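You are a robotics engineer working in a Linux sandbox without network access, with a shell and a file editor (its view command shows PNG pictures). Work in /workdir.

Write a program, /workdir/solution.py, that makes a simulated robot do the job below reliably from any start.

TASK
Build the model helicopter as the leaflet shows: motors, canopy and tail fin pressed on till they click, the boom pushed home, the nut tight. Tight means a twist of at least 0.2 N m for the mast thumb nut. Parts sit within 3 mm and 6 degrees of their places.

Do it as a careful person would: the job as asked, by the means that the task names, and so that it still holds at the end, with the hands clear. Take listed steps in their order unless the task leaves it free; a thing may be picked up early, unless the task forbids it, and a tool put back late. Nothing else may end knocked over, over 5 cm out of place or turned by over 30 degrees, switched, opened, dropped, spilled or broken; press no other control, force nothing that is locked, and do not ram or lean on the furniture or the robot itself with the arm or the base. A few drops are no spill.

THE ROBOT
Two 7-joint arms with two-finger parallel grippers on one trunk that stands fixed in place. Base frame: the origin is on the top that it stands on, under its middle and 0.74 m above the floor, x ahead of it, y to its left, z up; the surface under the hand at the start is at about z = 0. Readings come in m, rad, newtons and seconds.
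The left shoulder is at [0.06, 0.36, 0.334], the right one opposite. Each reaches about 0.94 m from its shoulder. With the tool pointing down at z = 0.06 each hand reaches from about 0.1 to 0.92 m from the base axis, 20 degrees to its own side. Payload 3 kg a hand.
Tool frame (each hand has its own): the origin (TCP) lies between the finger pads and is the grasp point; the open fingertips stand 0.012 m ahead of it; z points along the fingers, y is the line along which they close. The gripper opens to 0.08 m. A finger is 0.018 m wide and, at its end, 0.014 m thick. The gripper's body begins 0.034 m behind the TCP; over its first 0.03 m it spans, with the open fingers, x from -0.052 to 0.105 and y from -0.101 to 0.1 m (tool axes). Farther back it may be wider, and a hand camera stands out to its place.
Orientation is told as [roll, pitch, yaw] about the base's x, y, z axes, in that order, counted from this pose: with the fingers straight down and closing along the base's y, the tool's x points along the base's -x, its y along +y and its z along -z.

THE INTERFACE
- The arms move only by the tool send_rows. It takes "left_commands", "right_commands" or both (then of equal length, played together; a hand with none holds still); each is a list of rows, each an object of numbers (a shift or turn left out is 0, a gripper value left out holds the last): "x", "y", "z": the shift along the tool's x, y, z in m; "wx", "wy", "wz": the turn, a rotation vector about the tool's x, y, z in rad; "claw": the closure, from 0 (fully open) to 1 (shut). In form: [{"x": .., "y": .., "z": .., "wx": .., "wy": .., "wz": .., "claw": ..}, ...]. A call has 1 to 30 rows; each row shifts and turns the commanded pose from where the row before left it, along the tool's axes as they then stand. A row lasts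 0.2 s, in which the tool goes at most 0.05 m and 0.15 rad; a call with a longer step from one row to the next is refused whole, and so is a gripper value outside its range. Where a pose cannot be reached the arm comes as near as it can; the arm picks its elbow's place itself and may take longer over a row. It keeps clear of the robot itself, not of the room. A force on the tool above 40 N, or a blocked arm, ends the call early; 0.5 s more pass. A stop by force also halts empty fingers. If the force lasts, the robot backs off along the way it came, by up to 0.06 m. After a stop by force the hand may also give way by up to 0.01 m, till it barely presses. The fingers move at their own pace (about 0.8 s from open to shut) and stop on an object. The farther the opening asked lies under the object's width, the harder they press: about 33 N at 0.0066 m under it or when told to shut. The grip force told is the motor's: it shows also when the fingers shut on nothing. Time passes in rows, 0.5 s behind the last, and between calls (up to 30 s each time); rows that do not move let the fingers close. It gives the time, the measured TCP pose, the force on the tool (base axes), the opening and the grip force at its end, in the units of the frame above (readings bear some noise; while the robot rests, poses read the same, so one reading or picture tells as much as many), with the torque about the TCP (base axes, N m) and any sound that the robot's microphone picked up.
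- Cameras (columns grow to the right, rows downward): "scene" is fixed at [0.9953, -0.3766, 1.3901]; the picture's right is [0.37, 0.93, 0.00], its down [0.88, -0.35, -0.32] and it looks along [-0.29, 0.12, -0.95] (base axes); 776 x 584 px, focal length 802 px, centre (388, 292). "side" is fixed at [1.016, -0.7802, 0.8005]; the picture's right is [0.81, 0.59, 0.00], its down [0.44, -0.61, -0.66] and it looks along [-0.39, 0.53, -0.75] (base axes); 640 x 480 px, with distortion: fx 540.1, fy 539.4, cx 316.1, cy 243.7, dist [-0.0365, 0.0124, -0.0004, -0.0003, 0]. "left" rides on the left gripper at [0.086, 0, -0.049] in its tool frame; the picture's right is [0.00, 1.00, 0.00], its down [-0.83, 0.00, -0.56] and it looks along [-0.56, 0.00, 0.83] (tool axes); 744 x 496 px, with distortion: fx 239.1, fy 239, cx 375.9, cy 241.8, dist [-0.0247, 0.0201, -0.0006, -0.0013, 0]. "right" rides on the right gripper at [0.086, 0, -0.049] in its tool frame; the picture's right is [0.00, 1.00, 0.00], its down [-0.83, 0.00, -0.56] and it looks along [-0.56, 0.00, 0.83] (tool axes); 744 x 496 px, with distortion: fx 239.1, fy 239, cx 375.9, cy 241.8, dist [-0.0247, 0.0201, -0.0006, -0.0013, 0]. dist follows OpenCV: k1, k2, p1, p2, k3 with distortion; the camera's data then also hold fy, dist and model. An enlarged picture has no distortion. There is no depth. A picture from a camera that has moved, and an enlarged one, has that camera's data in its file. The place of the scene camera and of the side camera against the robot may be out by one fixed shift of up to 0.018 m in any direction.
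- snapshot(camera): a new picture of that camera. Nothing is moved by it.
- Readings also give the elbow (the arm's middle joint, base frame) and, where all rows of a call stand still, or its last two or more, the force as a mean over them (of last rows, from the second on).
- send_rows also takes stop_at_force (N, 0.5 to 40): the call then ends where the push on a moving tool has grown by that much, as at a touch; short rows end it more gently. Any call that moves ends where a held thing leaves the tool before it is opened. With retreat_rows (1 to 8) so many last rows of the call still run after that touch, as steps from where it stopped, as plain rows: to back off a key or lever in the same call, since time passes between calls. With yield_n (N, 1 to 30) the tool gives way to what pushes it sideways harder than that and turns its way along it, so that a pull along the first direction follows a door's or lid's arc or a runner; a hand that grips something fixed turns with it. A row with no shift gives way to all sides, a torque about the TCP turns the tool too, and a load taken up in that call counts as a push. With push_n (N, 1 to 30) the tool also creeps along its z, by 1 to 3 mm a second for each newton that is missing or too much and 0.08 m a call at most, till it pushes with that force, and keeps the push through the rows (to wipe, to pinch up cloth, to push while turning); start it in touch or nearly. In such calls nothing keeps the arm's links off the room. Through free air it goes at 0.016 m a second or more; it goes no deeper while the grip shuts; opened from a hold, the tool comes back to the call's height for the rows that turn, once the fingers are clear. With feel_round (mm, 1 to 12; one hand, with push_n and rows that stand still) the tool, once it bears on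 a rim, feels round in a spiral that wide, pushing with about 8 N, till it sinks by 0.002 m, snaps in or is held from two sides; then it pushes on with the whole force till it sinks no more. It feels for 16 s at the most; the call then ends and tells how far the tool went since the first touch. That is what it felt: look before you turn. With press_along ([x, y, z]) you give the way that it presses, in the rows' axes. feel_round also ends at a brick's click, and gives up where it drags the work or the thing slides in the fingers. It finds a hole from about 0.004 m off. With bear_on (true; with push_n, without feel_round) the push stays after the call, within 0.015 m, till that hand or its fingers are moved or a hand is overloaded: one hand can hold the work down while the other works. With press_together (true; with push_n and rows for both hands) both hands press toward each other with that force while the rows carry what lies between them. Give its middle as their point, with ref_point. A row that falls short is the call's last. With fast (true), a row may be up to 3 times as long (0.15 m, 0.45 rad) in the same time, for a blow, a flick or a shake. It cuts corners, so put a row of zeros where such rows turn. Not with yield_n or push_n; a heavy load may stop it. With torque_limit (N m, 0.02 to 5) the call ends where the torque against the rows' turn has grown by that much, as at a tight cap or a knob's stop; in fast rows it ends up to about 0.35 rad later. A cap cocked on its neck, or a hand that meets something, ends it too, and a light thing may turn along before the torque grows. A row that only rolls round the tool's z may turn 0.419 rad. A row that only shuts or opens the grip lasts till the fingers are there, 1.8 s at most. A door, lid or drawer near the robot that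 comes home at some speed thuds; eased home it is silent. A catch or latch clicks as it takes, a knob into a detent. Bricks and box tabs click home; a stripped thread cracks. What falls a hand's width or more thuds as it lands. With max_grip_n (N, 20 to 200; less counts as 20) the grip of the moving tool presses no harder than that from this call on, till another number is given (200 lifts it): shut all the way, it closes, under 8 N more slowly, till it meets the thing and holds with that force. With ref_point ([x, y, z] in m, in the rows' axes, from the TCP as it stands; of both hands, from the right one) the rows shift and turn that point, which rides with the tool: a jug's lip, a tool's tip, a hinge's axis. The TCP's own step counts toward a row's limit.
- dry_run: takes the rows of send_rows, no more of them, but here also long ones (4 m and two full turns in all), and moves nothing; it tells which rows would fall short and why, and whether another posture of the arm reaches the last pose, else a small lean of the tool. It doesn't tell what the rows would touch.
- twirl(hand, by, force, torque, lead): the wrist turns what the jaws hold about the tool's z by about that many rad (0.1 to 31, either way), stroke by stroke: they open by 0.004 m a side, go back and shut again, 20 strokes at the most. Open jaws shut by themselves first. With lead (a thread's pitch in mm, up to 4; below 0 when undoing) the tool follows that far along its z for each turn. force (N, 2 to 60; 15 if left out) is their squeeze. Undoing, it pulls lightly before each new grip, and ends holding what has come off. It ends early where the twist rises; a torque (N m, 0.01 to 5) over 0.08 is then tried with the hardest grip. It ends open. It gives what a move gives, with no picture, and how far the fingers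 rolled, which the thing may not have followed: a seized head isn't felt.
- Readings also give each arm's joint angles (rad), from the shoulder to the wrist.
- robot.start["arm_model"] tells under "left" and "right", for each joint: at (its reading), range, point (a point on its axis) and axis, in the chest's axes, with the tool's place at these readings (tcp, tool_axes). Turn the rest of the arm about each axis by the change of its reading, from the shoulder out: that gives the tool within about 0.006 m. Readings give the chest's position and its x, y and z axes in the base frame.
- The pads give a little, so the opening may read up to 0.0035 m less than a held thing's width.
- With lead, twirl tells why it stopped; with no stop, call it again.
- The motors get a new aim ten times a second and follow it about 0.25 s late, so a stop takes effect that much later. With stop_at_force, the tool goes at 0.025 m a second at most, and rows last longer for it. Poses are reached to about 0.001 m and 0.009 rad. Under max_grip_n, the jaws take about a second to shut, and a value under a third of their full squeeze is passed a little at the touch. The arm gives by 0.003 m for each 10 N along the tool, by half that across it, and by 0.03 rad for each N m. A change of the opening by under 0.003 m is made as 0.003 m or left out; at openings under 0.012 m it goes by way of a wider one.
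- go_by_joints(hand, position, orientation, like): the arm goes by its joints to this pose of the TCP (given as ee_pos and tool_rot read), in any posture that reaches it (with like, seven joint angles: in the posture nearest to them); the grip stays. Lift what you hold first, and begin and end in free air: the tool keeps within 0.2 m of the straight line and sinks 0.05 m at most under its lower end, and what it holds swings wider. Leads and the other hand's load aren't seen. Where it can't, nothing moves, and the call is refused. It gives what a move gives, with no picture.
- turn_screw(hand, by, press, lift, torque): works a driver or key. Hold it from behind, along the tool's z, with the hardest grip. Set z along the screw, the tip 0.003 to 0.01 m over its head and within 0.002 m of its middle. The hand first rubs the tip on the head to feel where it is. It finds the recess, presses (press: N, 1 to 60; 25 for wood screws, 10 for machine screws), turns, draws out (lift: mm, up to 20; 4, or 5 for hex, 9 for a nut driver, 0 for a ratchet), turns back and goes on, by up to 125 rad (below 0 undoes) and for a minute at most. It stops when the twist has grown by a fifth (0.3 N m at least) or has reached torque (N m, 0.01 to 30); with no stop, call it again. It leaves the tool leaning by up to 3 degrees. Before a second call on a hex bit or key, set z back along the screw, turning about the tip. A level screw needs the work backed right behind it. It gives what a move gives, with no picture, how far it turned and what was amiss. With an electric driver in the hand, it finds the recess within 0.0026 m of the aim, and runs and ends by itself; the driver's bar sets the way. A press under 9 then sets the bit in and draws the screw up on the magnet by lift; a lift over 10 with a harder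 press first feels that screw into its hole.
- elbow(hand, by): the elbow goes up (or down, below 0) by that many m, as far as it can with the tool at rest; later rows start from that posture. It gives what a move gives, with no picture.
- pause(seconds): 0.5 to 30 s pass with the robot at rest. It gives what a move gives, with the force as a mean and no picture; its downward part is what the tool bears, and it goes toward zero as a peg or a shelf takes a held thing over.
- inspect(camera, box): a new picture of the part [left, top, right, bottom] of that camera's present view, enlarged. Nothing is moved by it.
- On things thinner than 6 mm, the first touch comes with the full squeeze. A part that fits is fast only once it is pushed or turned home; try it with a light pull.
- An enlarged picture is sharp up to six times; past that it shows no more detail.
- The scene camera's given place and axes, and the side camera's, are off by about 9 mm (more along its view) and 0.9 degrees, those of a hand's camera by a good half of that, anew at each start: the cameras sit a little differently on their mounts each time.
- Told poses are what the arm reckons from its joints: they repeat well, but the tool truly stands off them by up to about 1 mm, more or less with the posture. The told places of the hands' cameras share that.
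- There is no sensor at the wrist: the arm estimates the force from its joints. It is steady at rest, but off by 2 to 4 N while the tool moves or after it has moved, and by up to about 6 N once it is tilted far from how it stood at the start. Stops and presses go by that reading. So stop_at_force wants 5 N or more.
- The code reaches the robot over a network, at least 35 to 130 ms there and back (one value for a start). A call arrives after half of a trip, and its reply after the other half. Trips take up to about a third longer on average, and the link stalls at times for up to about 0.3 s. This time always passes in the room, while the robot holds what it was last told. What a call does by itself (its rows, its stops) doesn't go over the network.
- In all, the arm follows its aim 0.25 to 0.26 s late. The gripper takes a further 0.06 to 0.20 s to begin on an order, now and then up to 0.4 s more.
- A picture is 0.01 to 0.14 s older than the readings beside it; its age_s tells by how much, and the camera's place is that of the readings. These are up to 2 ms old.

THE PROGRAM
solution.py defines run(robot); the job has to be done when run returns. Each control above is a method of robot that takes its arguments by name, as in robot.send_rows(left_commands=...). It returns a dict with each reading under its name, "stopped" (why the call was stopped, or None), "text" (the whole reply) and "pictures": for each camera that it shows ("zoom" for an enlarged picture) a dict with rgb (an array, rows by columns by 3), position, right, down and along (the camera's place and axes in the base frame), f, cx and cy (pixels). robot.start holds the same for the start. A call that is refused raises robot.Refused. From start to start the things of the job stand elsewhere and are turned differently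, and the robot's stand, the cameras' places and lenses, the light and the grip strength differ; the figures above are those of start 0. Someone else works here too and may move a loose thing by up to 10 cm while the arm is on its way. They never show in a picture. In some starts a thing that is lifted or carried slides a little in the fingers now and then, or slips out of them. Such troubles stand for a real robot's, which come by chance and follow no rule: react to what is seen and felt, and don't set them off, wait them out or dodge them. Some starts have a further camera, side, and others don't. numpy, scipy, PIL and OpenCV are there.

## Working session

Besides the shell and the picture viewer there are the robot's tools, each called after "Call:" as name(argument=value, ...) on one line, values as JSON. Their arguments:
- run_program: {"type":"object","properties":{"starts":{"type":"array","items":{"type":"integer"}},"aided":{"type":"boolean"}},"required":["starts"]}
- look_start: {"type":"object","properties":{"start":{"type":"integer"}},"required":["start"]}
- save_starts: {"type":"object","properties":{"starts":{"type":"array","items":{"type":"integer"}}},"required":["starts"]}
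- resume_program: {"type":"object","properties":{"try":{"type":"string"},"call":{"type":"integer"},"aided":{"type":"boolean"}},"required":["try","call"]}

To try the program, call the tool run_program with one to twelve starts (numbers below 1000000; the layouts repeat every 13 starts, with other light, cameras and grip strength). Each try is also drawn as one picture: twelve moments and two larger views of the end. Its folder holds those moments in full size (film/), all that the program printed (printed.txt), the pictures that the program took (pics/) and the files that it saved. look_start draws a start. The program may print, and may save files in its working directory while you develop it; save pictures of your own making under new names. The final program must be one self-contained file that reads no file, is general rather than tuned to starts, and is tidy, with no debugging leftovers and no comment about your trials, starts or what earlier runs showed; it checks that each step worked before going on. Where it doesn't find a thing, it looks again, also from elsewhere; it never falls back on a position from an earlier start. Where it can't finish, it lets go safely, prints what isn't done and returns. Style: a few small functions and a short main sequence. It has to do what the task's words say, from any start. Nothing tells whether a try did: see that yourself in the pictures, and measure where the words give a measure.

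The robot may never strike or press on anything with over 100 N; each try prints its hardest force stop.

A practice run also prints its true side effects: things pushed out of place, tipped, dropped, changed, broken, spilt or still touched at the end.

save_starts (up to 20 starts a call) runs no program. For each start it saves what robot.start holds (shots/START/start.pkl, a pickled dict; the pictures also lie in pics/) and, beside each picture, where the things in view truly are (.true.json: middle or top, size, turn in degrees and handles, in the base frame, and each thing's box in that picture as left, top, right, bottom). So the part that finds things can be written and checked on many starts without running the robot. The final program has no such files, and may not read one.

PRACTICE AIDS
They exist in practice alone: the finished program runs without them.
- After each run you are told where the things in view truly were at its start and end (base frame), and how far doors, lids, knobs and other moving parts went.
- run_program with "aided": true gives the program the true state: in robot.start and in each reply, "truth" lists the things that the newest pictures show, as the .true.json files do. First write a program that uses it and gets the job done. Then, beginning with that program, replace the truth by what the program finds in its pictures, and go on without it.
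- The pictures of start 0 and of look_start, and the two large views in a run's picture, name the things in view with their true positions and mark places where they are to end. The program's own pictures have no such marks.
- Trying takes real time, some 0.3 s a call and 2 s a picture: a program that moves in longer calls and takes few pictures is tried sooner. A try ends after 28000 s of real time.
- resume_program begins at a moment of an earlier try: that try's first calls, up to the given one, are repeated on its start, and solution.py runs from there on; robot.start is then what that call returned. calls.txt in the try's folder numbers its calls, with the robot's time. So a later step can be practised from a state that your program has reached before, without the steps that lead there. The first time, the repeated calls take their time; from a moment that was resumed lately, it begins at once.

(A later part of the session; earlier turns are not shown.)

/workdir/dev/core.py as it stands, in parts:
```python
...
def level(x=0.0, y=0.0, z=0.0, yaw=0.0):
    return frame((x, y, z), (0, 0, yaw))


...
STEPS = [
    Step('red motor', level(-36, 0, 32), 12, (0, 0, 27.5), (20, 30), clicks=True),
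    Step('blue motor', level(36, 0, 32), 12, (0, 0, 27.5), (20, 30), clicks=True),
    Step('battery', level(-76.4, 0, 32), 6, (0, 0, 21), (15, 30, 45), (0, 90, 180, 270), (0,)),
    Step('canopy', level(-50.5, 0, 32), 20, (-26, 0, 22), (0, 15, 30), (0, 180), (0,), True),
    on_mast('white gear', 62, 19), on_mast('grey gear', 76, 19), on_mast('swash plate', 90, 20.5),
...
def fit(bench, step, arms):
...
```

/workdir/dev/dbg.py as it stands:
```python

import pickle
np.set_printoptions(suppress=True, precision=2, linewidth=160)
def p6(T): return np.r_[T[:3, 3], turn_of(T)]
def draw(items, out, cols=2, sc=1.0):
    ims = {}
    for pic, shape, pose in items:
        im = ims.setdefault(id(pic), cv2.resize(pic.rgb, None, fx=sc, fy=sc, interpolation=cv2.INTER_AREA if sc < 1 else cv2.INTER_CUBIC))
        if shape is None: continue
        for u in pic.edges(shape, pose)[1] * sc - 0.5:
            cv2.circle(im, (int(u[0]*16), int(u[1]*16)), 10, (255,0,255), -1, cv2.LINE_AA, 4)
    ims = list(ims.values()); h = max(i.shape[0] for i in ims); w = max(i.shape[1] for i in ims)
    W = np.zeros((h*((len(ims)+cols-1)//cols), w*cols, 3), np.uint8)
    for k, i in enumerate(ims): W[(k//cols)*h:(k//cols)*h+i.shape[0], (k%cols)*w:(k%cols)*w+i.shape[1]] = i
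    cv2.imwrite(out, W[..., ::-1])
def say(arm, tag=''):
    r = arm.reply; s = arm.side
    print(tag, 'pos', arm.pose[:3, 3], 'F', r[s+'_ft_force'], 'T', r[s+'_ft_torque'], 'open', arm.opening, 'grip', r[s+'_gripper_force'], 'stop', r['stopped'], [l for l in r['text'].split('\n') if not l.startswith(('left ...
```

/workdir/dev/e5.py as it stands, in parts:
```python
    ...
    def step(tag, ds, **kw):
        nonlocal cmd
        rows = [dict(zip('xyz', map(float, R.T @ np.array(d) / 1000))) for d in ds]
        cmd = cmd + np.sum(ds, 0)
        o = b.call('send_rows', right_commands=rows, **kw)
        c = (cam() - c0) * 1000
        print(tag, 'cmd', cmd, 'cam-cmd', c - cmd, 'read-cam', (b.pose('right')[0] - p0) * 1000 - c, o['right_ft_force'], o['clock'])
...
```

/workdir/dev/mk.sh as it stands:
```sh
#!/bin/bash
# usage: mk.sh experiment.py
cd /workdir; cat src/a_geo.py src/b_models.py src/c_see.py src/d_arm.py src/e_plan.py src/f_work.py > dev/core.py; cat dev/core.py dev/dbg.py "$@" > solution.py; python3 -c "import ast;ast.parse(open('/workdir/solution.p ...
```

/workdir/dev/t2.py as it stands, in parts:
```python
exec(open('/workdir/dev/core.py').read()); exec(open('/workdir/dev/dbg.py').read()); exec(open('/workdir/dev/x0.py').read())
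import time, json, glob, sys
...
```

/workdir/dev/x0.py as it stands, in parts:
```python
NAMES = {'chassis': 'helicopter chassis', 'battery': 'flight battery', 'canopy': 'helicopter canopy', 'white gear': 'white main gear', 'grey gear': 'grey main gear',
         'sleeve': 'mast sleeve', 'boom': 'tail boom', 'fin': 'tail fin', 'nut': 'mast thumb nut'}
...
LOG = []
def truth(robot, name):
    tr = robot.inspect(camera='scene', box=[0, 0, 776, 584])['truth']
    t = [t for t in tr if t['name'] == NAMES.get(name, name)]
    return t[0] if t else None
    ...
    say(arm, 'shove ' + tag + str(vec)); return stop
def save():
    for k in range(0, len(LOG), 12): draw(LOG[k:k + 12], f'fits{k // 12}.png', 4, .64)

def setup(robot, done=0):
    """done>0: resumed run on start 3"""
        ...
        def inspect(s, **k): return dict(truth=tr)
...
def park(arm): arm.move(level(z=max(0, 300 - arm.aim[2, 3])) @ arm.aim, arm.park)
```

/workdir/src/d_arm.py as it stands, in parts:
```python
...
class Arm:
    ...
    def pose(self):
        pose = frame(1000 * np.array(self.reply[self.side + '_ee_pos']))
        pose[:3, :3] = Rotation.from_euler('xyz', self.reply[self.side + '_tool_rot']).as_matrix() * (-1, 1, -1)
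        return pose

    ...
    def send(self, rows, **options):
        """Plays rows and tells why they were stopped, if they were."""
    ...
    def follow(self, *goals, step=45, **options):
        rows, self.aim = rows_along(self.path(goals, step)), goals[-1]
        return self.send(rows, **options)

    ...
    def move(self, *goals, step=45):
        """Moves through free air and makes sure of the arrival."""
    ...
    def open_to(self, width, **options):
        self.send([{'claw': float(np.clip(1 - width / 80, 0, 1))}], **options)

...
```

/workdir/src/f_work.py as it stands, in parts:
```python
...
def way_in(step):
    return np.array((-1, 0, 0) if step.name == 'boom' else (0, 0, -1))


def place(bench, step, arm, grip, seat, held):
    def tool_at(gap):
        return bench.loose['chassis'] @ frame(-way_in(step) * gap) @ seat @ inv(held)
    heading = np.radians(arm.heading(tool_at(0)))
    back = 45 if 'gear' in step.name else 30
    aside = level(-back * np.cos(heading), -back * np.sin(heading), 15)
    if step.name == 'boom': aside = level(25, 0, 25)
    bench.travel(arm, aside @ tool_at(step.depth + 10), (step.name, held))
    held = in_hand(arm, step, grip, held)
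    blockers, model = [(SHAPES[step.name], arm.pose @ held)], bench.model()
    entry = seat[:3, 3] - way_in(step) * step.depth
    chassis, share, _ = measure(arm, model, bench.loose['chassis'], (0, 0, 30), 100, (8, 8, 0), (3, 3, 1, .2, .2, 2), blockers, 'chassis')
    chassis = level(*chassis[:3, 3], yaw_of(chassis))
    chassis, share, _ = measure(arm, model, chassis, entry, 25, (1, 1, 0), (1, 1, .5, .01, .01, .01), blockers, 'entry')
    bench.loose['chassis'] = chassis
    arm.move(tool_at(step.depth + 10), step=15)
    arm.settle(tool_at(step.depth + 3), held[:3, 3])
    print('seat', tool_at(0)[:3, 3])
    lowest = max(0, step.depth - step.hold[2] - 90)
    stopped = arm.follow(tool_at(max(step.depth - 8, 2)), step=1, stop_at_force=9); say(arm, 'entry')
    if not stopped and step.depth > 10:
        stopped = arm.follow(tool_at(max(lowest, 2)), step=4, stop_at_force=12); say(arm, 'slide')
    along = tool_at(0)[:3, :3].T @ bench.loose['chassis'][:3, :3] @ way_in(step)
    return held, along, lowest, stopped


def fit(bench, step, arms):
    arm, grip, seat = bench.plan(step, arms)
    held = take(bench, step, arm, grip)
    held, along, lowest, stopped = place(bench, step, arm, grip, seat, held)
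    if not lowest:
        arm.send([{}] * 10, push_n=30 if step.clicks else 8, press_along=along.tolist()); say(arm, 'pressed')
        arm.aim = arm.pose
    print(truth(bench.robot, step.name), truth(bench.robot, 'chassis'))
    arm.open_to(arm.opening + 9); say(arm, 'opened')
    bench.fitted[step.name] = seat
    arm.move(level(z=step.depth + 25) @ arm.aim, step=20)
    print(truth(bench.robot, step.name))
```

Call:
run_program(starts=[3], aided=true)

```text
start 3: the program ran to its end; ended at 115 s after 106 calls; force stops 0; side effects: none; picture: runs/010_start3/film.png
truly, at the start (base frame, m): helicopter chassis middle [0.56, -0.211, 0.104], turned 90.0 degrees; flight battery middle [0.48, -0.365, 0.019], turned 94.0 degrees; white main gear middle [0.505, 0.202, 0.016], turned 90.0 degrees; grey main gear middle [0.608, 0.202, 0.016], turned 90.0 degrees; swash plate middle [0.7, -0.16, 0.016], turned 90.0 degrees; mast sleeve middle [0.7, -0.1, 0.022], turned 90.0 degrees; black rotor middle [0.59, -0.558, 0.017], turned -180.0 degrees; yellow rotor middle [0.59, -0.498, 0.017], turned -180.0 degrees; balance bar middle [0.57, -0.442, 0.016], turned 90.0 degrees; tail boom middle [0.705, 0.125, 0.03], turned 90.0 degrees; red motor middle [0.7, -0.28, 0.026], turned 90.0 degrees; blue motor middle [0.7, -0.225, 0.033], turned 90.0 degrees; helicopter canopy middle [0.69, -0.368, 0.031], turned 90.0 degrees; mast thumb nut middle [0.7, -0.045, 0.019], turned 90.0 degrees; tail fin middle [0.625, 0.111, 0.03], turned 90.0 degrees; helicopter project board middle [0.59, -0.17, 0.011], turned 90.0 degrees
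truly, at the end (base frame, m): helicopter chassis middle [0.562, -0.211, 0.104], turned 90.0 degrees; flight battery middle [0.563, -0.275, 0.055], turned 90.0 degrees; white main gear middle [0.505, 0.202, 0.016], turned 90.0 degrees; grey main gear middle [0.608, 0.202, 0.016], turned 90.0 degrees; swash plate middle [0.7, -0.16, 0.016], turned 90.0 degrees; mast sleeve middle [0.7, -0.1, 0.022], turned 90.0 degrees; black rotor middle [0.59, -0.558, 0.017], turned -180.0 degrees; yellow rotor middle [0.59, -0.498, 0.017], turned -180.0 degrees; balance bar middle [0.57, -0.442, 0.016], turned 90.0 degrees; tail boom middle [0.705, 0.125, 0.03], turned 90.0 degrees; red motor middle [0.562, -0.236, 0.059], turned 122.0 degrees; blue motor middle [0.562, -0.164, 0.065], turned -135.0 degrees; helicopter canopy middle [0.562, -0.294, 0.065], turned 90.0 degrees; mast thumb nut middle [0.7, -0.045, 0.019], turned 90.0 degrees; tail fin middle [0.625, 0.111, 0.03], turned 90.0 degrees; helicopter project board middle [0.59, -0.17, 0.011], turned 90.0 degrees
 []
{'name': 'flight battery', 'centre': [0.562, -0.276, 0.058], 'size': [0.044, 0.024, 0.02], 'yaw': 90.0, 'tilt': 0, 'foot_top_z': [0.048, 0.068]} {'name': 'helicopter chassis', 'centre': [0.561, -0.211, 0.104], 'size': [0.202, 0.09, 0.189], 'yaw': 90.0, 'tilt': 0, 'foot_top_z': [0.009, 0.198]}
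opened pos [ 561.5 -275.8   69.4] F [-1.1, -1.3, 0.4] T [-0.04, -0.1, -0.07] open 32.2 grip 0.0 stop None []
{'name': 'flight battery', 'centre': [0.562, -0.275, 0.055], 'size': [0.044, 0.024, 0.02], 'yaw': 90.0, 'tilt': 10, 'foot_top_z': [0.041, 0.068]}
===== canopy
PLAN canopy right cost 1.29 take 90 give 90 lean 30
travel 60
measure canopy share 0.78 diff [ 0.89  0.42  0.45 -0.   -0.    0.03] at [ 689.58 -325.11    9.45]
settle 0 [-0.21 -0.11 -0.15] [-0.04 -0.02  0.26]
closed 48.7 pos [ 689.7 -351.1   31.5] F [-0.5, -0.5, -0.2] T [0.1, -0.3, -0.04] open 46.5 grip 42.7 stop None []
travel 60
measure in hand share 0.87 diff [-0.2  -0.17  0.12  0.01 -0.11 -0.35] at [ 561.27 -306.6   106.32]
measure chassis share 0.77 diff [0.39 0.12 1.86 0.16 0.06 0.01] at [ 560.25 -199.53    9.19]
measure entry share 0.73 diff [ 0.1  -0.15 -1.28  0.   -0.    0.  ] at [ 560.4  -199.43    7.91]
settle 0 [-0.44  0.31 -0.17] [-0.17 -0.09  0.15]
seat [ 560.74 -275.55   62.07]
entry pos [ 561.2 -275.    74.8] F [-0.3, -1.5, 0.3] T [0.01, -0.11, -0.05] open 46.5 grip 42.6 stop None []
slide pos [ 561.4 -275.4   70.5] F [-0.6, -0.2, 1.3] T [-0.15, -0.22, -0.07] open 46.5 grip 43.0 stop stopped in row 3 (right hand): the force on the tool changed by as much as was asked; the commanded pose now lies on the row's line, as far along as the tool got ["stopped in row 3 (right hand): the force on the tool changed by as much as was asked; the commanded pose now lies on the row's line, as far along as the tool got"]
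pressed pos [ 562.2 -275.8   69.8] F [-7.2, 2.1, 29.0] T [-0.4, 0.13, -0.09] open 46.5 grip 43.2 stop None []
{'name': 'helicopter canopy', 'centre': [0.563, -0.292, 0.069], 'size': [0.084, 0.048, 0.043], 'yaw': 90.0, 'tilt': 1, 'foot_top_z': [0.047, 0.091]} {'name': 'helicopter chassis', 'centre': [0.562, -0.212, 0.104], 'size': [0.202, 0.09, 0.189], 'yaw': 90.0, 'tilt': 1, 'foot_top_z': [0.009, 0.2]}
opened pos [ 562.2 -275.8   69.4] F [-0.7, 0.5, -0.3] T [0.08, -0.21, -0.18] open 55.5 grip 0.0 stop None []
MISS None 11.541663658242681
{'name': 'helicopter canopy', 'centre': [0.562, -0.294, 0.065], 'size': [0.084, 0.048, 0.043], 'yaw': 90.0, 'tilt': 3, 'foot_top_z': [0.041, 0.089]}
```

```bash
cd /workdir; cut -c1-260 runs/010_start3/printed.txt | head -62
```

```text
CAL left 0.6171284634760705 [-3.61  4.47 -6.74] [-0.17 -0.22 -0.22]
CAL right 0.6568328246863343 [ 0.94  1.38 -0.3 ] [ 0.09 -0.22 -0.02]
[ 0.4  -0.03  0.58  0.    0.04 -0.07] [ 0.07  0.13  0.17  0.03 -0.02 -0.03]
===== red motor
PLAN red motor right cost 3.29 take 105 give 135 lean 20
travel 60
measure red motor share 0.76 diff [ 0.42  0.64 -0.62  0.04  0.03 -1.26] at [ 699.36 -279.58    8.38]
settle 0 [-0.04  0.12 -0.02] [-0.09 -0.11 -0.06]
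closed 18.0 pos [ 699.5 -279.6   35.9] F [0.0, 0.0, -0.8] T [0.02, -0.07, 0.05] open 16.7 grip 42.8 stop None []
travel 130
measure in hand share 0.76 diff [-0.39 -0.35 -0.17  0.09  0.95 -0.02] at [ 581.33 -257.33  105.63]
measure chassis share 0.77 diff [0.41 0.87 0.18 0.19 0.05 0.11] at [ 559.13 -199.59    9.18]
measure entry share 0.63 diff [ 0.05 -0.14 -0.69  0.   -0.    0.  ] at [ 559.26 -199.54    8.49]
settle 0 [-0.51  0.12  0.2 ] [0.   0.11 0.09]
seat [ 559.24 -235.4    68.3 ]
entry pos [ 559.2 -235.3   72.8] F [-0.7, -0.2, 0.3] T [0.01, -0.22, -0.04] open 16.7 grip 43.3 stop None []
slide pos [ 559.3 -235.5   70.3] F [-0.9, 0.6, 0.4] T [-0.11, -0.14, -0.04] open 16.7 grip 42.3 stop None []
pressed pos [ 559.8 -235.5   68.1] F [-13.1, -0.7, 29.9] T [-0.07, -0.2, -0.02] open 16.7 grip 43.2 stop None ['heard: snap']
{'name': 'red motor', 'centre': [0.561, -0.236, 0.059], 'size': [0.018, 0.018, 0.035], 'yaw': 122.0, 'tilt': 1, 'foot_top_z': [0.041, 0.076]} {'name': 'helicopter chassis', 'centre': [0.561, -0.211, 0.104], 'size': [0.202, 0.09, 0.189], 'yaw': 90.0, 'tilt': 0,
opened pos [ 559.9 -235.5   67.8] F [-0.7, 0.4, 0.9] T [0.01, -0.22, -0.16] open 25.7 grip 0.1 stop None []
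MISS None 10.34117981663598
{'name': 'red motor', 'centre': [0.561, -0.236, 0.059], 'size': [0.018, 0.018, 0.035], 'yaw': 122.0, 'tilt': 0, 'foot_top_z': [0.041, 0.076]}
===== blue motor
PLAN blue motor right cost 2.86 take 105 give 240 lean 20
travel 130
measure blue motor share 0.79 diff [ 0.61  0.9  -0.8   0.04  0.03  0.56] at [ 699.1  -224.39    8.2 ]
settle 0 [-0.   -0.19 -0.3 ] [-0.12 -0.11  0.01]
closed 18.0 pos [ 699.  -224.4   35.9] F [0.9, 1.5, -0.7] T [-0.14, -0.02, -0.03] open 16.7 grip 42.7 stop None []
travel 130
measure in hand share 0.80 diff [-0.1   0.17 -0.41 -0.01  0.77 -0.  ] at [ 574.5  -137.    105.09]
measure chassis share 0.78 diff [-0.79 -0.84  0.38  0.14  0.09  0.01] at [ 560.11 -200.33    8.87]
measure entry share 0.75 diff [ 0.27 -0.18 -1.5   0.    0.   -0.  ] at [ 560.29 -200.05    7.36]
settle 0 [-0.4  -0.08 -0.01] [-0.01  0.08  0.33]
seat [ 559.97 -164.52   67.39]
entry pos [ 559.9 -165.4   71.4] F [-0.8, -0.1, 3.5] T [0.22, -0.07, 0.02] open 16.7 grip 43.4 stop None []
slide pos [ 560.1 -165.3   69.6] F [-1.5, -0.4, 4.1] T [0.08, -0.39, 0.1] open 16.7 grip 43.0 stop None []
pressed pos [ 560.3 -164.6   68.2] F [-10.7, -4.8, 29.2] T [0.21, -0.1, 0.11] open 16.7 grip 43.1 stop None ['heard: snap']
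{'name': 'blue motor', 'centre': [0.561, -0.164, 0.065], 'size': [0.018, 0.018, 0.048], 'yaw': -136.0, 'tilt': 0, 'foot_top_z': [0.041, 0.09]} {'name': 'helicopter chassis', 'centre': [0.561, -0.212, 0.104], 'size': [0.202, 0.09, 0.189], 'yaw': 90.0, 'tilt': 0
opened pos [ 560.3 -164.5   68. ] F [-1.5, 0.2, 2.6] T [0.25, -0.2, 0.0] open 25.7 grip 0.0 stop None []
MISS None 10.546563421323555
{'name': 'blue motor', 'centre': [0.561, -0.164, 0.065], 'size': [0.018, 0.018, 0.048], 'yaw': -135.0, 'tilt': 0, 'foot_top_z': [0.041, 0.09]}
===== battery
PLAN battery right cost 2.10 take 94 give 90 lean 45
travel 230
measure battery share 0.68 diff [ 0.94  0.3   0.93 -0.   -0.    0.23] at [ 479.63 -364.08    9.93]
settle 0 [ 0.33  0.12 -0.07] [ 0.05  0.08 -0.16]
closed 24.0 pos [ 479.3 -364.1   30.9] F [0.2, -1.6, 0.8] T [0.13, -0.06, 0.05] open 23.2 grip 43.4 stop None []
travel 60
measure in hand share 0.48 diff [-0.13  0.01 -0.72 -0.04 -0.3   0.28] at [ 560.3  -307.42   90.58]
measure chassis share 0.78 diff [ 0.1  -0.04  1.47  0.13  0.13  0.1 ] at [ 560.32 -199.96    8.83]
measure entry share 0.74 diff [ 0.04 -0.05 -1.5  -0.   -0.    0.  ] at [ 560.37 -199.92    7.33]
settle 0 [-0.   -0.38  0.04] [-0.05  0.11  0.11]
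seat [ 560.62 -275.92   61.14]
entry pos [ 561.7 -275.8   69.5] F [-1.0, -1.6, 0.6] T [-0.03, -0.13, -0.04] open 23.2 grip 43.1 stop stopped in row 6 (right hand): the force on the tool changed by as much as was asked; the commanded pose now lies on the row's line, as far along as the tool 
pressed pos [ 561.5 -275.7   69.4] F [-2.6, -1.7, 6.2] T [0.2, 0.0, -0.05] open 23.2 grip 42.9 stop None []
{'name': 'flight battery', 'centre': [0.562, -0.276, 0.058], 'size': [0.044, 0.024, 0.02], 'yaw': 90.0, 'tilt': 0, 'foot_top_z': [0.048, 0.068]} {'name': 'helicopter chassis', 'centre': [0.561, -0.211, 0.104], 'size': [0.202, 0.09, 0.189], 'yaw': 90.0, 'tilt':
opened pos [ 561.5 -275.8   69.4] F [-1.1, -1.3, 0.4] T [-0.04, -0.1, -0.07] open 32.2 grip 0.0 stop None []
{'name': 'flight battery', 'centre': [0.562, -0.275, 0.055], 'size': [0.044, 0.024, 0.02], 'yaw': 90.0, 'tilt': 10, 'foot_top_z': [0.041, 0.068]}
===== canopy
PLAN canopy right cost 1.29 take 90 give 90 lean 30
travel 60
measure canopy share 0.78 diff [ 0.89  0.42  0.45 -0.   -0.    0.03] at [ 689.58 -325.11    9.45]
```

View /workdir/runs/010_start3/fits0.png

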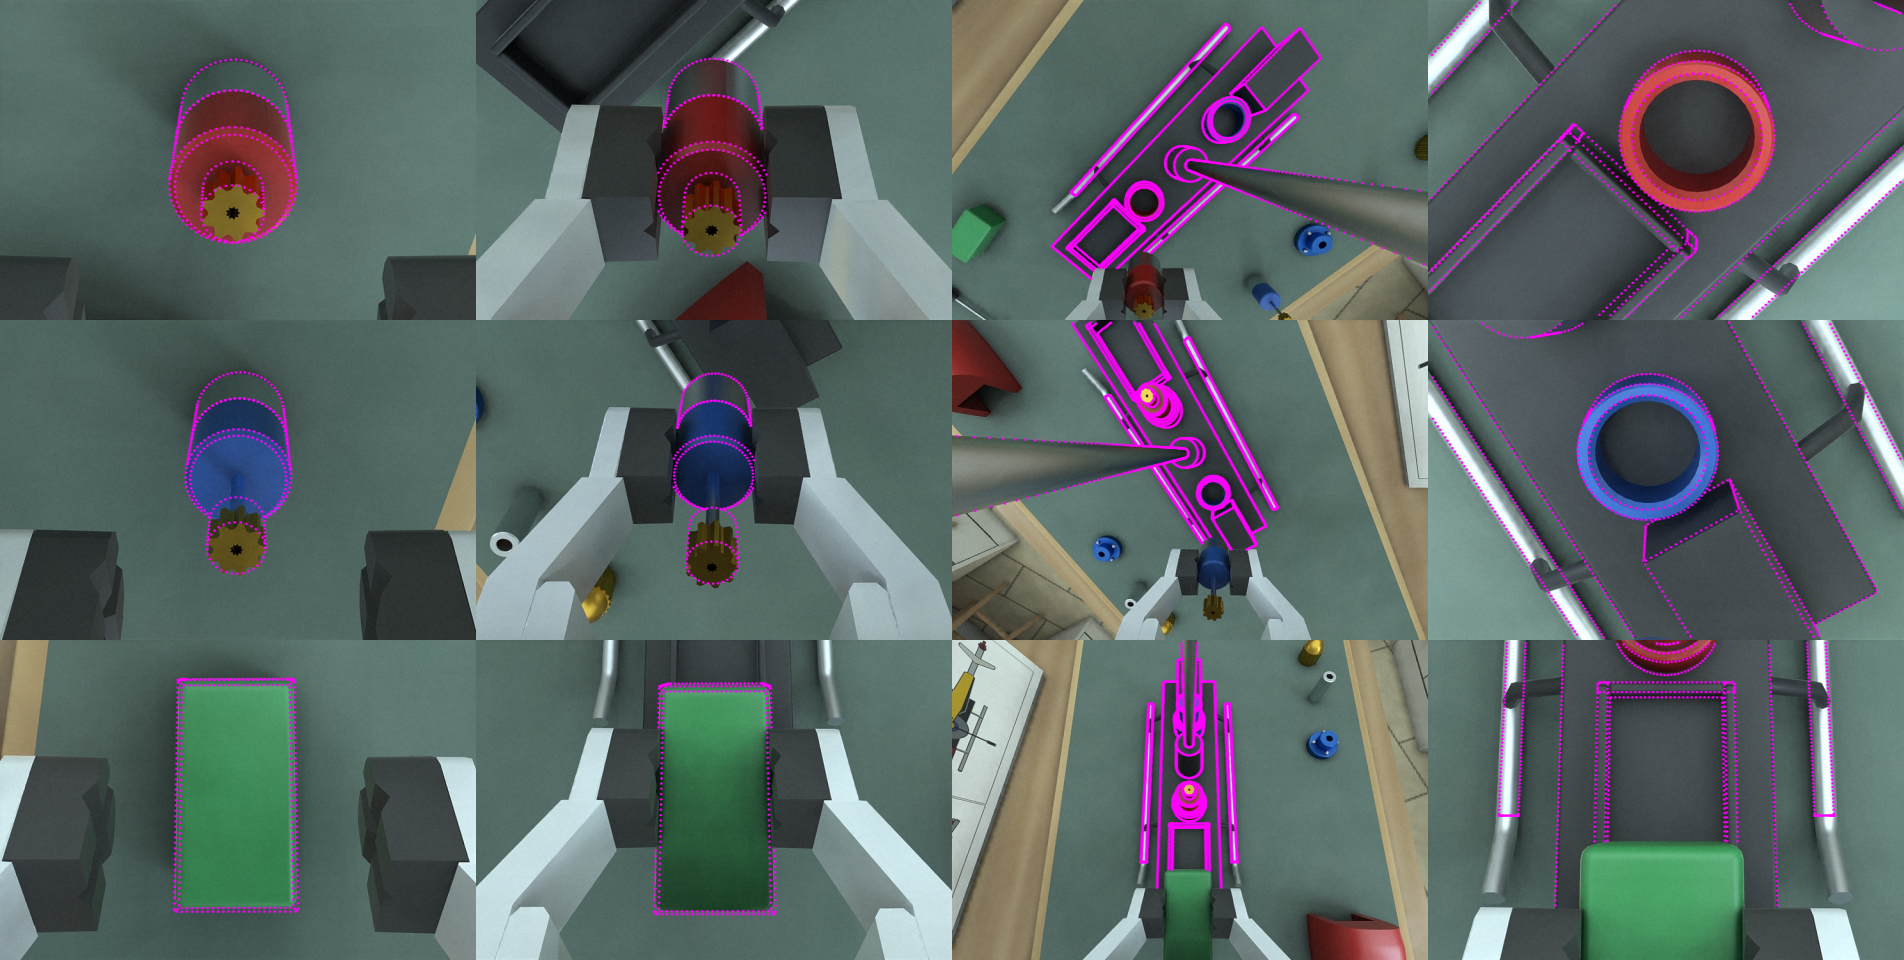

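```bash
cd /workdir; sed -n 66,90p runs/010_start3/calls.txt; cat > dev/x4.py <<'EOF'
def run(robot):
    b, L, R = setup(robot, 2)
    say(R, 'start')
    along = R.pose[:3, :3].T @ (0, 0, -1)
    R.send([{}] * 10, push_n=10, press_along=along.tolist(), feel_round=2.5); say(R, 'feel')
    print(R.reply['clock'], truth(robot, 'battery'), truth(robot, 'chassis'))
    R.aim = R.pose
    R.open_to(33); say(R, 'opened')
    R.move(level(z=30) @ R.aim)
    try:
        del b.loose['battery']; b.fitted['battery'] = STEPS[2].seat
        for st in STEPS[3:4]:
            print('=====', st.name); fit(b, st, [R])
    except Trouble as t:
        print('TROUBLE', t)
    save()
EOF
dev/mk.sh dev/x0.py dev/x4.py
```

```text
66 73.6 s inspect
67 74.7 s send_rows
68 75.5 s send_rows
69 76.7 s send_rows
70 77.7 s send_rows
71 80.1 s send_rows
72 80.2 s inspect
73 80.4 s inspect
74 80.7 s inspect
75 82.8 s send_rows
76 83.6 s send_rows
77 85.6 s send_rows
78 88.2 s send_rows
79 88.3 s inspect
80 88.4 s inspect
81 90.4 s send_rows
82 91.4 s send_rows
83 91.5 s inspect
84 91.7 s dry_run
85 92.9 s send_rows
86 94.7 s send_rows
87 94.8 s inspect
88 96.0 s send_rows
89 96.8 s send_rows
90 98.5 s send_rows
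```

Call:
resume_program(try="runs/010_start3", call=77, aided=true)

```text
start 3: the program ran to its end; ended at 119 s after 32 calls; force stops 0; side effects: none; picture: runs/011_start3/film.png
truly, at the start (base frame, m): helicopter chassis middle [0.56, -0.211, 0.104], turned 90.0 degrees; flight battery middle [0.48, -0.365, 0.019], turned 94.0 degrees; white main gear middle [0.505, 0.202, 0.016], turned 90.0 degrees; grey main gear middle [0.608, 0.202, 0.016], turned 90.0 degrees; swash plate middle [0.7, -0.16, 0.016], turned 90.0 degrees; mast sleeve middle [0.7, -0.1, 0.022], turned 90.0 degrees; black rotor middle [0.59, -0.558, 0.017], turned -180.0 degrees; yellow rotor middle [0.59, -0.498, 0.017], turned -180.0 degrees; balance bar middle [0.57, -0.442, 0.016], turned 90.0 degrees; tail boom middle [0.705, 0.125, 0.03], turned 90.0 degrees; red motor middle [0.7, -0.28, 0.026], turned 90.0 degrees; blue motor middle [0.7, -0.225, 0.033], turned 90.0 degrees; helicopter canopy middle [0.69, -0.368, 0.031], turned 90.0 degrees; mast thumb nut middle [0.7, -0.045, 0.019], turned 90.0 degrees; tail fin middle [0.625, 0.111, 0.03], turned 90.0 degrees; helicopter project board middle [0.59, -0.17, 0.011], turned 90.0 degrees
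truly, at the end (base frame, m): helicopter chassis middle [0.562, -0.213, 0.104], turned 90.0 degrees; flight battery middle [0.563, -0.28, 0.051], turned 90.0 degrees; white main gear middle [0.505, 0.202, 0.016], turned 90.0 degrees; grey main gear middle [0.608, 0.202, 0.016], turned 90.0 degrees; swash plate middle [0.7, -0.16, 0.016], turned 90.0 degrees; mast sleeve middle [0.7, -0.1, 0.022], turned 90.0 degrees; black rotor middle [0.59, -0.558, 0.017], turned -180.0 degrees; yellow rotor middle [0.59, -0.498, 0.017], turned -180.0 degrees; balance bar middle [0.57, -0.442, 0.016], turned 90.0 degrees; tail boom middle [0.705, 0.125, 0.03], turned 90.0 degrees; red motor middle [0.563, -0.238, 0.059], turned 122.0 degrees; blue motor middle [0.562, -0.166, 0.065], turned -135.0 degrees; helicopter canopy middle [0.563, -0.295, 0.063], turned 91.0 degrees; mast thumb nut middle [0.7, -0.045, 0.019], turned 90.0 degrees; tail fin middle [0.625, 0.111, 0.03], turned 90.0 degrees; helicopter project board middle [0.59, -0.17, 0.011], turned 90.0 degrees
ol got"]
feel pos [ 561.4 -278.1   62.7] F [-2.8, -0.4, 1.6] T [-0.14, -0.21, -0.17] open 23.2 grip 43.2 stop stopped in row 10 (right hand): it sank and bears again, or is held from two sides; the commanded pose is now the measured one ['the right tool went since the first touch: [0.0002, -0.0025, -0.0068]', 'stopped in row 10 (right hand): it sank and bears again, or is held from two sides; the commanded pose is now the measured one']
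90.0 {'name': 'flight battery', 'centre': [0.562, -0.279, 0.051], 'size': [0.044, 0.024, 0.02], 'yaw': 90.0, 'tilt': 0, 'foot_top_z': [0.041, 0.061]} {'name': 'helicopter chassis', 'centre': [0.562, -0.212, 0.104], 'size': [0.202, 0.09, 0.189], 'yaw': 90.0, 'tilt': 0, 'foot_top_z': [0.009, 0.198]}
opened pos [ 561.4 -278.1   62.6] F [-2.2, -0.3, 0.8] T [-0.07, -0.25, -0.16] open 33.2 grip 0.0 stop None []
===== canopy
PLAN canopy right cost 1.29 take 90 give 90 lean 30
travel 90
measure canopy share 0.78 diff [ 0.62  0.47  0.11 -0.01  0.03  0.1 ] at [ 689.53 -325.38    9.11]
settle 3 [-0.12  0.42  0.01] [ 0.17 -0.2   0.6 ]
closed 48.7 pos [ 689.2 -351.7   31.5] F [-0.3, -1.3, -1.0] T [0.18, -0.18, 0.05] open 46.5 grip 43.3 stop None []
travel 60
measure in hand share 0.88 diff [ 0.   -0.16 -0.04  0.14  0.28 -0.66] at [ 560.76 -306.3   108.06]
measure chassis share 0.80 diff [-1.22  0.36 -0.11  0.16  0.1   0.26] at [ 560.64 -201.22    8.89]
measure entry share 0.73 diff [ 0.26  0.02 -1.53  0.    0.   -0.  ] at [ 560.62 -200.96    7.36]
settle 0 [ 0.07 -0.1  -0.4 ] [-0.02 -0.17 -0.22]
seat [ 561.   -277.73   61.58]
entry pos [ 561.3 -278.6   73.4] F [-1.2, -0.1, -1.1] T [-0.02, -0.17, 0.04] open 46.5 grip 43.1 stop None []
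slide pos [ 561.3 -278.2   65. ] F [-0.2, -0.3, 2.6] T [0.03, -0.11, 0.06] open 46.5 grip 42.7 stop None []
pressed pos [ 561.8 -278.4   63.8] F [-11.4, 0.8, 29.1] T [-0.04, -0.05, 0.11] open 46.5 grip 42.8 stop None ['heard: snap']
{'name': 'helicopter canopy', 'centre': [0.563, -0.294, 0.063], 'size': [0.084, 0.048, 0.043], 'yaw': 91.0, 'tilt': 0, 'foot_top_z': [0.041, 0.084]} {'name': 'helicopter chassis', 'centre': [0.562, -0.212, 0.104], 'size': [0.202, 0.09, 0.189], 'yaw': 90.0, 'tilt': 0, 'foot_top_z': [0.009, 0.198]}
opened pos [ 561.8 -278.9   63.8] F [-0.7, -1.3, -1.1] T [0.14, -0.21, 0.01] open 55.5 grip 0.2 stop None []
MISS None 11.332696060514468
{'name': 'helicopter canopy', 'centre': [0.563, -0.295, 0.063], 'size': [0.084, 0.048, 0.043], 'yaw': 91.0, 'tilt': 0, 'foot_top_z': [0.041, 0.084]}
```

```bash
cd /workdir; tail -3 runs/011_start3/calls.txt
python3 - <<'EOF'
s=open('/workdir/src/f_work.py').read()
s=s.replace("""    if not stopped and step.depth > 10:
        stopped = arm.follow(tool_at(max(lowest, 2)), step=4, stop_at_force=12); say(arm, 'slide')
    along = tool_at(0)[:3, :3].T @ bench.loose['chassis'][:3, :3] @ way_in(step)
""","""    along = tool_at(0)[:3, :3].T @ bench.loose['chassis'][:3, :3] @ way_in(step)
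    if stopped:
        arm.send([{}] * 10, push_n=10, press_along=along.tolist(), feel_round=2.5); say(arm, 'feel')
    elif step.depth > 10:
        stopped = arm.follow(tool_at(max(lowest, 2)), step=4, stop_at_force=12); say(arm, 'slide')
""")
s=s.replace("(1, 1, .5, .01, .01, .01)","(1, 1, .1, .01, .01, .01)")
open('/workdir/src/f_work.py','w').write(s)
s=open('/workdir/dev/dbg.py').read()
s=s.replace("'stop', r['stopped'], [l for","[l[:150] for")
open('/workdir/dev/dbg.py','w').write(s)
s=open('/workdir/dev/x0.py').read()
s=s.replace("""def truth(robot, name):""","""def brief(robot, *names):
    tr = robot.inspect(camera='scene', box=[0, 0, 776, 584])['truth']
    print('   TRUTH', [(n, t['centre'], t['yaw'], t['tilt'], t['foot_top_z']) for n in names for t in tr if t['name'] == NAMES.get(n, n)])
def truth(robot, name):""")
s=s.replace("def save():\n","def save():\n    pickle.dump([(dict(rgb=p.rgb, f=p.f, cx=p.centre[0], cy=p.centre[1]), p.pose, getattr(p, 'tool', None), [(b.bodies, t) for b, t in p.blockers], s and s.bodies, T) for p, s, T in LOG], open('log.pkl', 'wb'))\n")
open('/workdir/dev/x0.py','w').write(s)
s=open('/workdir/src/f_work.py').read()
s=s.replace("print(truth(bench.robot, step.name), truth(bench.robot, 'chassis'))","brief(bench.robot, step.name, 'chassis')").replace("print(truth(bench.robot, step.name))","brief(bench.robot, step.name, 'chassis')")
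open('/workdir/src/f_work.py','w').write(s)
EOF
cat > dev/x5.py <<'EOF'
def run(robot):
    b, L, R = setup(robot, 4)
    try:
        park(R)
        for st, arm in zip(STEPS[4:7], (L, L, R)):
            if arm is R: park(L)
            print('=====', st.name); fit(b, st, [arm])
        park(R)
    except Trouble as t:
        print('TROUBLE', t)
    save()
EOF
dev/mk.sh dev/x0.py dev/x5.py
```

```text
107 118.2 s send_rows
108 119.0 s send_rows
109 119.1 s inspect
```

Call:
resume_program(try="runs/011_start3", call=109, aided=true)

```text
start 3: the program ran to its end; ended at 239 s after 75 calls; force stops 0; side effects: none; picture: runs/012_start3/film.png
truly, at the start (base frame, m): helicopter chassis middle [0.56, -0.211, 0.104], turned 90.0 degrees; flight battery middle [0.48, -0.365, 0.019], turned 94.0 degrees; white main gear middle [0.505, 0.202, 0.016], turned 90.0 degrees; grey main gear middle [0.608, 0.202, 0.016], turned 90.0 degrees; swash plate middle [0.7, -0.16, 0.016], turned 90.0 degrees; mast sleeve middle [0.7, -0.1, 0.022], turned 90.0 degrees; black rotor middle [0.59, -0.558, 0.017], turned -180.0 degrees; yellow rotor middle [0.59, -0.498, 0.017], turned -180.0 degrees; balance bar middle [0.57, -0.442, 0.016], turned 90.0 degrees; tail boom middle [0.705, 0.125, 0.03], turned 90.0 degrees; red motor middle [0.7, -0.28, 0.026], turned 90.0 degrees; blue motor middle [0.7, -0.225, 0.033], turned 90.0 degrees; helicopter canopy middle [0.69, -0.368, 0.031], turned 90.0 degrees; mast thumb nut middle [0.7, -0.045, 0.019], turned 90.0 degrees; tail fin middle [0.625, 0.111, 0.03], turned 90.0 degrees; helicopter project board middle [0.59, -0.17, 0.011], turned 90.0 degrees
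truly, at the end (base frame, m): helicopter chassis middle [0.563, -0.213, 0.104], turned 90.0 degrees; flight battery middle [0.564, -0.28, 0.051], turned 90.0 degrees; white main gear middle [0.564, -0.202, 0.078], turned -14.0 degrees; grey main gear middle [0.564, -0.202, 0.092], turned 154.0 degrees; swash plate middle [0.564, -0.202, 0.106], turned 90.0 degrees; mast sleeve middle [0.7, -0.1, 0.022], turned 90.0 degrees; black rotor middle [0.59, -0.558, 0.017], turned -180.0 degrees; yellow rotor middle [0.59, -0.498, 0.017], turned -180.0 degrees; balance bar middle [0.57, -0.442, 0.016], turned 90.0 degrees; tail boom middle [0.705, 0.125, 0.03], turned 90.0 degrees; red motor middle [0.563, -0.238, 0.059], turned 121.0 degrees; blue motor middle [0.563, -0.166, 0.065], turned -136.0 degrees; helicopter canopy middle [0.563, -0.295, 0.063], turned 90.0 degrees; mast thumb nut middle [0.7, -0.045, 0.019], turned 90.0 degrees; tail fin middle [0.625, 0.111, 0.03], turned 90.0 degrees
] [ 0.13  0.   -0.02]
closed 18.0 pos [607.8 202.6  28.4] F [0.6, 0.4, -2.0] T [-0.42, 0.09, 0.01] open 16.7 grip 42.6 []
travel 60
measure in hand share 0.50 diff [-0.17  0.01 -0.41 -0.03 -0.07  0.06] at [ 517.34 -191.25  242.29]
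measure chassis share 0.69 diff [-0.29  0.08  0.4   0.13  0.07 -0.02] at [ 561.92 -202.15    9.74]
measure entry share 0.60 diff [ 0.22 -0.19 -0.05  0.01  0.01 -0.  ] at [ 562.12 -201.92    9.7 ]
settle 0 [-0.04  0.16 -0.56] [-0.26 -0.25  0.03]
seat [ 562.44 -201.92  105.14]
entry pos [ 562.8 -201.9  210.5] F [1.0, -0.9, -2.2] T [-0.02, 0.22, 0.21] open 16.7 grip 42.8 []
slide pos [ 562.7 -202.3  109.4] F [1.1, 0.4, 0.2] T [-0.05, 0.29, 0.11] open 16.7 grip 43.1 []
   TRUTH [('grey gear', [0.562, -0.202, 0.097], 159.0, 0, [0.09, 0.104]), ('chassis', [0.562, -0.213, 0.104], 90.0, 0, [0.009, 0.198])]
opened pos [ 562.6 -202.4  109.4] F [1.3, 0.1, 0.4] T [-0.06, 0.3, 0.11] open 25.7 grip 0.0 []
   TRUTH [('grey gear', [0.563, -0.202, 0.092], 154.0, 0, [0.085, 0.099]), ('chassis', [0.562, -0.213, 0.104], 90.0, 0, [0.009, 0.198])]
MISS None 2.509980079602229
===== swash plate
PLAN swash plate right cost 4.71 take 105 give 105 lean 42
travel 60
measure swash plate share 0.87 diff [ 0.36  0.51 -0.55  0.01 -0.02  0.13] at [ 699.49 -159.64    8.45]
settle 0 [0.39 0.26 0.15] [ 0.07 -0.28 -0.01]
closed 18.0 pos [ 699.9 -160.    30.9] F [-0.8, -1.0, 4.2] T [-0.04, -0.24, -0.22] open 16.7 grip 43.2 []
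travel 180
measure in hand share 0.81 diff [-0.27 -0.46 -1.57 -0.09  0.62 -0.01] at [ 570.01 -231.43  243.73]
measure chassis share 0.73 diff [-0.29  0.32 -0.65  0.09  0.12  0.08] at [ 561.8  -202.21    9.05]
measure entry share 0.55 diff [ 0.2  -0.05 -0.01  0.    0.    0.  ] at [ 561.84 -202.01    9.03]
settle 0 [-0.32 -0.09  0.07] [ 0.36 -0.14  0.05]
seat [ 561.87 -201.81  121.17]
entry pos [ 561.9 -202.4  212.8] F [-2.2, 0.6, -0.1] T [0.02, -0.34, -0.13] open 16.7 grip 42.8 []
slide pos [ 562.3 -202.1  124.9] F [-0.9, -0.6, 0.9] T [0.02, -0.3, -0.04] open 16.7 grip 43.2 []
pressed pos [ 562.7 -202.1  120.5] F [-4.1, -0.4, 8.9] T [-0.09, -0.08, -0.18] open 16.7 grip 42.6 []
   TRUTH [('swash plate', [0.564, -0.202, 0.106], 91.0, 0, [0.098, 0.113]), ('chassis', [0.563, -0.213, 0.104], 90.0, 0, [0.009, 0.198])]
opened pos [ 562.7 -202.1  120.4] F [-1.3, -0.3, 1.0] T [-0.02, -0.22, -0.17] open 25.7 grip 0.2 []
   TRUTH [('swash plate', [0.564, -0.202, 0.106], 90.0, 0, [0.099, 0.113]), ('chassis', [0.563, -0.213, 0.104], 90.0, 0, [0.009, 0.198])]
```

```bash
cd /workdir; cut -c1-220 runs/012_start3/printed.txt | head -24; tail -1 runs/012_start3/calls.txt
```

```text
===== white gear
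PLAN white gear left cost 4.42 take 90 give -15 lean 42
travel 60
measure white gear share 0.66 diff [-0.34 -0.58  0.4   0.   -0.02  1.11] at [505.58 201.66   9.4 ]
settle 4 [-0.12 -0.64  0.  ] [-0.02  0.    0.02]
closed 18.0 pos [505.8 202.1  28.3] F [-0.2, -1.5, -3.0] T [0.38, 0.21, 0.28] open 17.0 grip 42.9 []
travel 90
measure in hand share 0.64 diff [ 0.54  0.37  0.03  0.13 -0.47  0.03] at [ 519.91 -191.58  241.63]
measure chassis share 0.74 diff [0.   0.07 0.37 0.08 0.06 0.24] at [ 561.93 -202.      9.37]
measure entry share 0.69 diff [ 0.14 -0.07 -0.03  0.01  0.01 -0.  ] at [ 562.   -201.85    9.34]
settle 1 [0.3  0.06 0.04] [-0.14 -0.1   0.05]
seat [ 561.22 -201.54   90.44]
entry pos [ 561.6 -201.6  208.9] F [2.2, 0.3, -0.4] T [-0.1, 0.25, 0.16] open 17.0 grip 43.1 []
slide pos [ 561.2 -202.1  107.1] F [0.3, 0.8, -2.9] T [-0.04, -0.05, 0.0] open 17.0 grip 42.8 []
   TRUTH [('white gear', [0.562, -0.202, 0.094], -16.0, 0, [0.088, 0.101]), ('chassis', [0.562, -0.213, 0.104], 90.0, 0, [0.009, 0.198])]
opened pos [ 561.2 -202.1  107.5] F [0.3, 0.6, -2.0] T [0.0, -0.04, 0.03] open 26.0 grip 0.0 []
   TRUTH [('white gear', [0.562, -0.202, 0.078], -16.0, 0, [0.072, 0.085]), ('chassis', [0.562, -0.213, 0.104], 90.0, 0, [0.009, 0.198])]
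===== grey gear
PLAN grey gear left cost 5.03 take 270 give -15 lean 42
travel 60
measure grey gear share 0.74 diff [ 0.39 -0.46  0.14 -0.    0.02  1.53] at [608.46 202.39   9.14]
settle 2 [-0.14 -0.51 -0.26] [ 0.13  0.   -0.02]
closed 18.0 pos [607.8 202.6  28.4] F [0.6, 0.4, -2.0] T [-0.42, 0.09, 0.01] open 16.7 grip 42.6 []
travel 60
184 239.3 s send_rows
```

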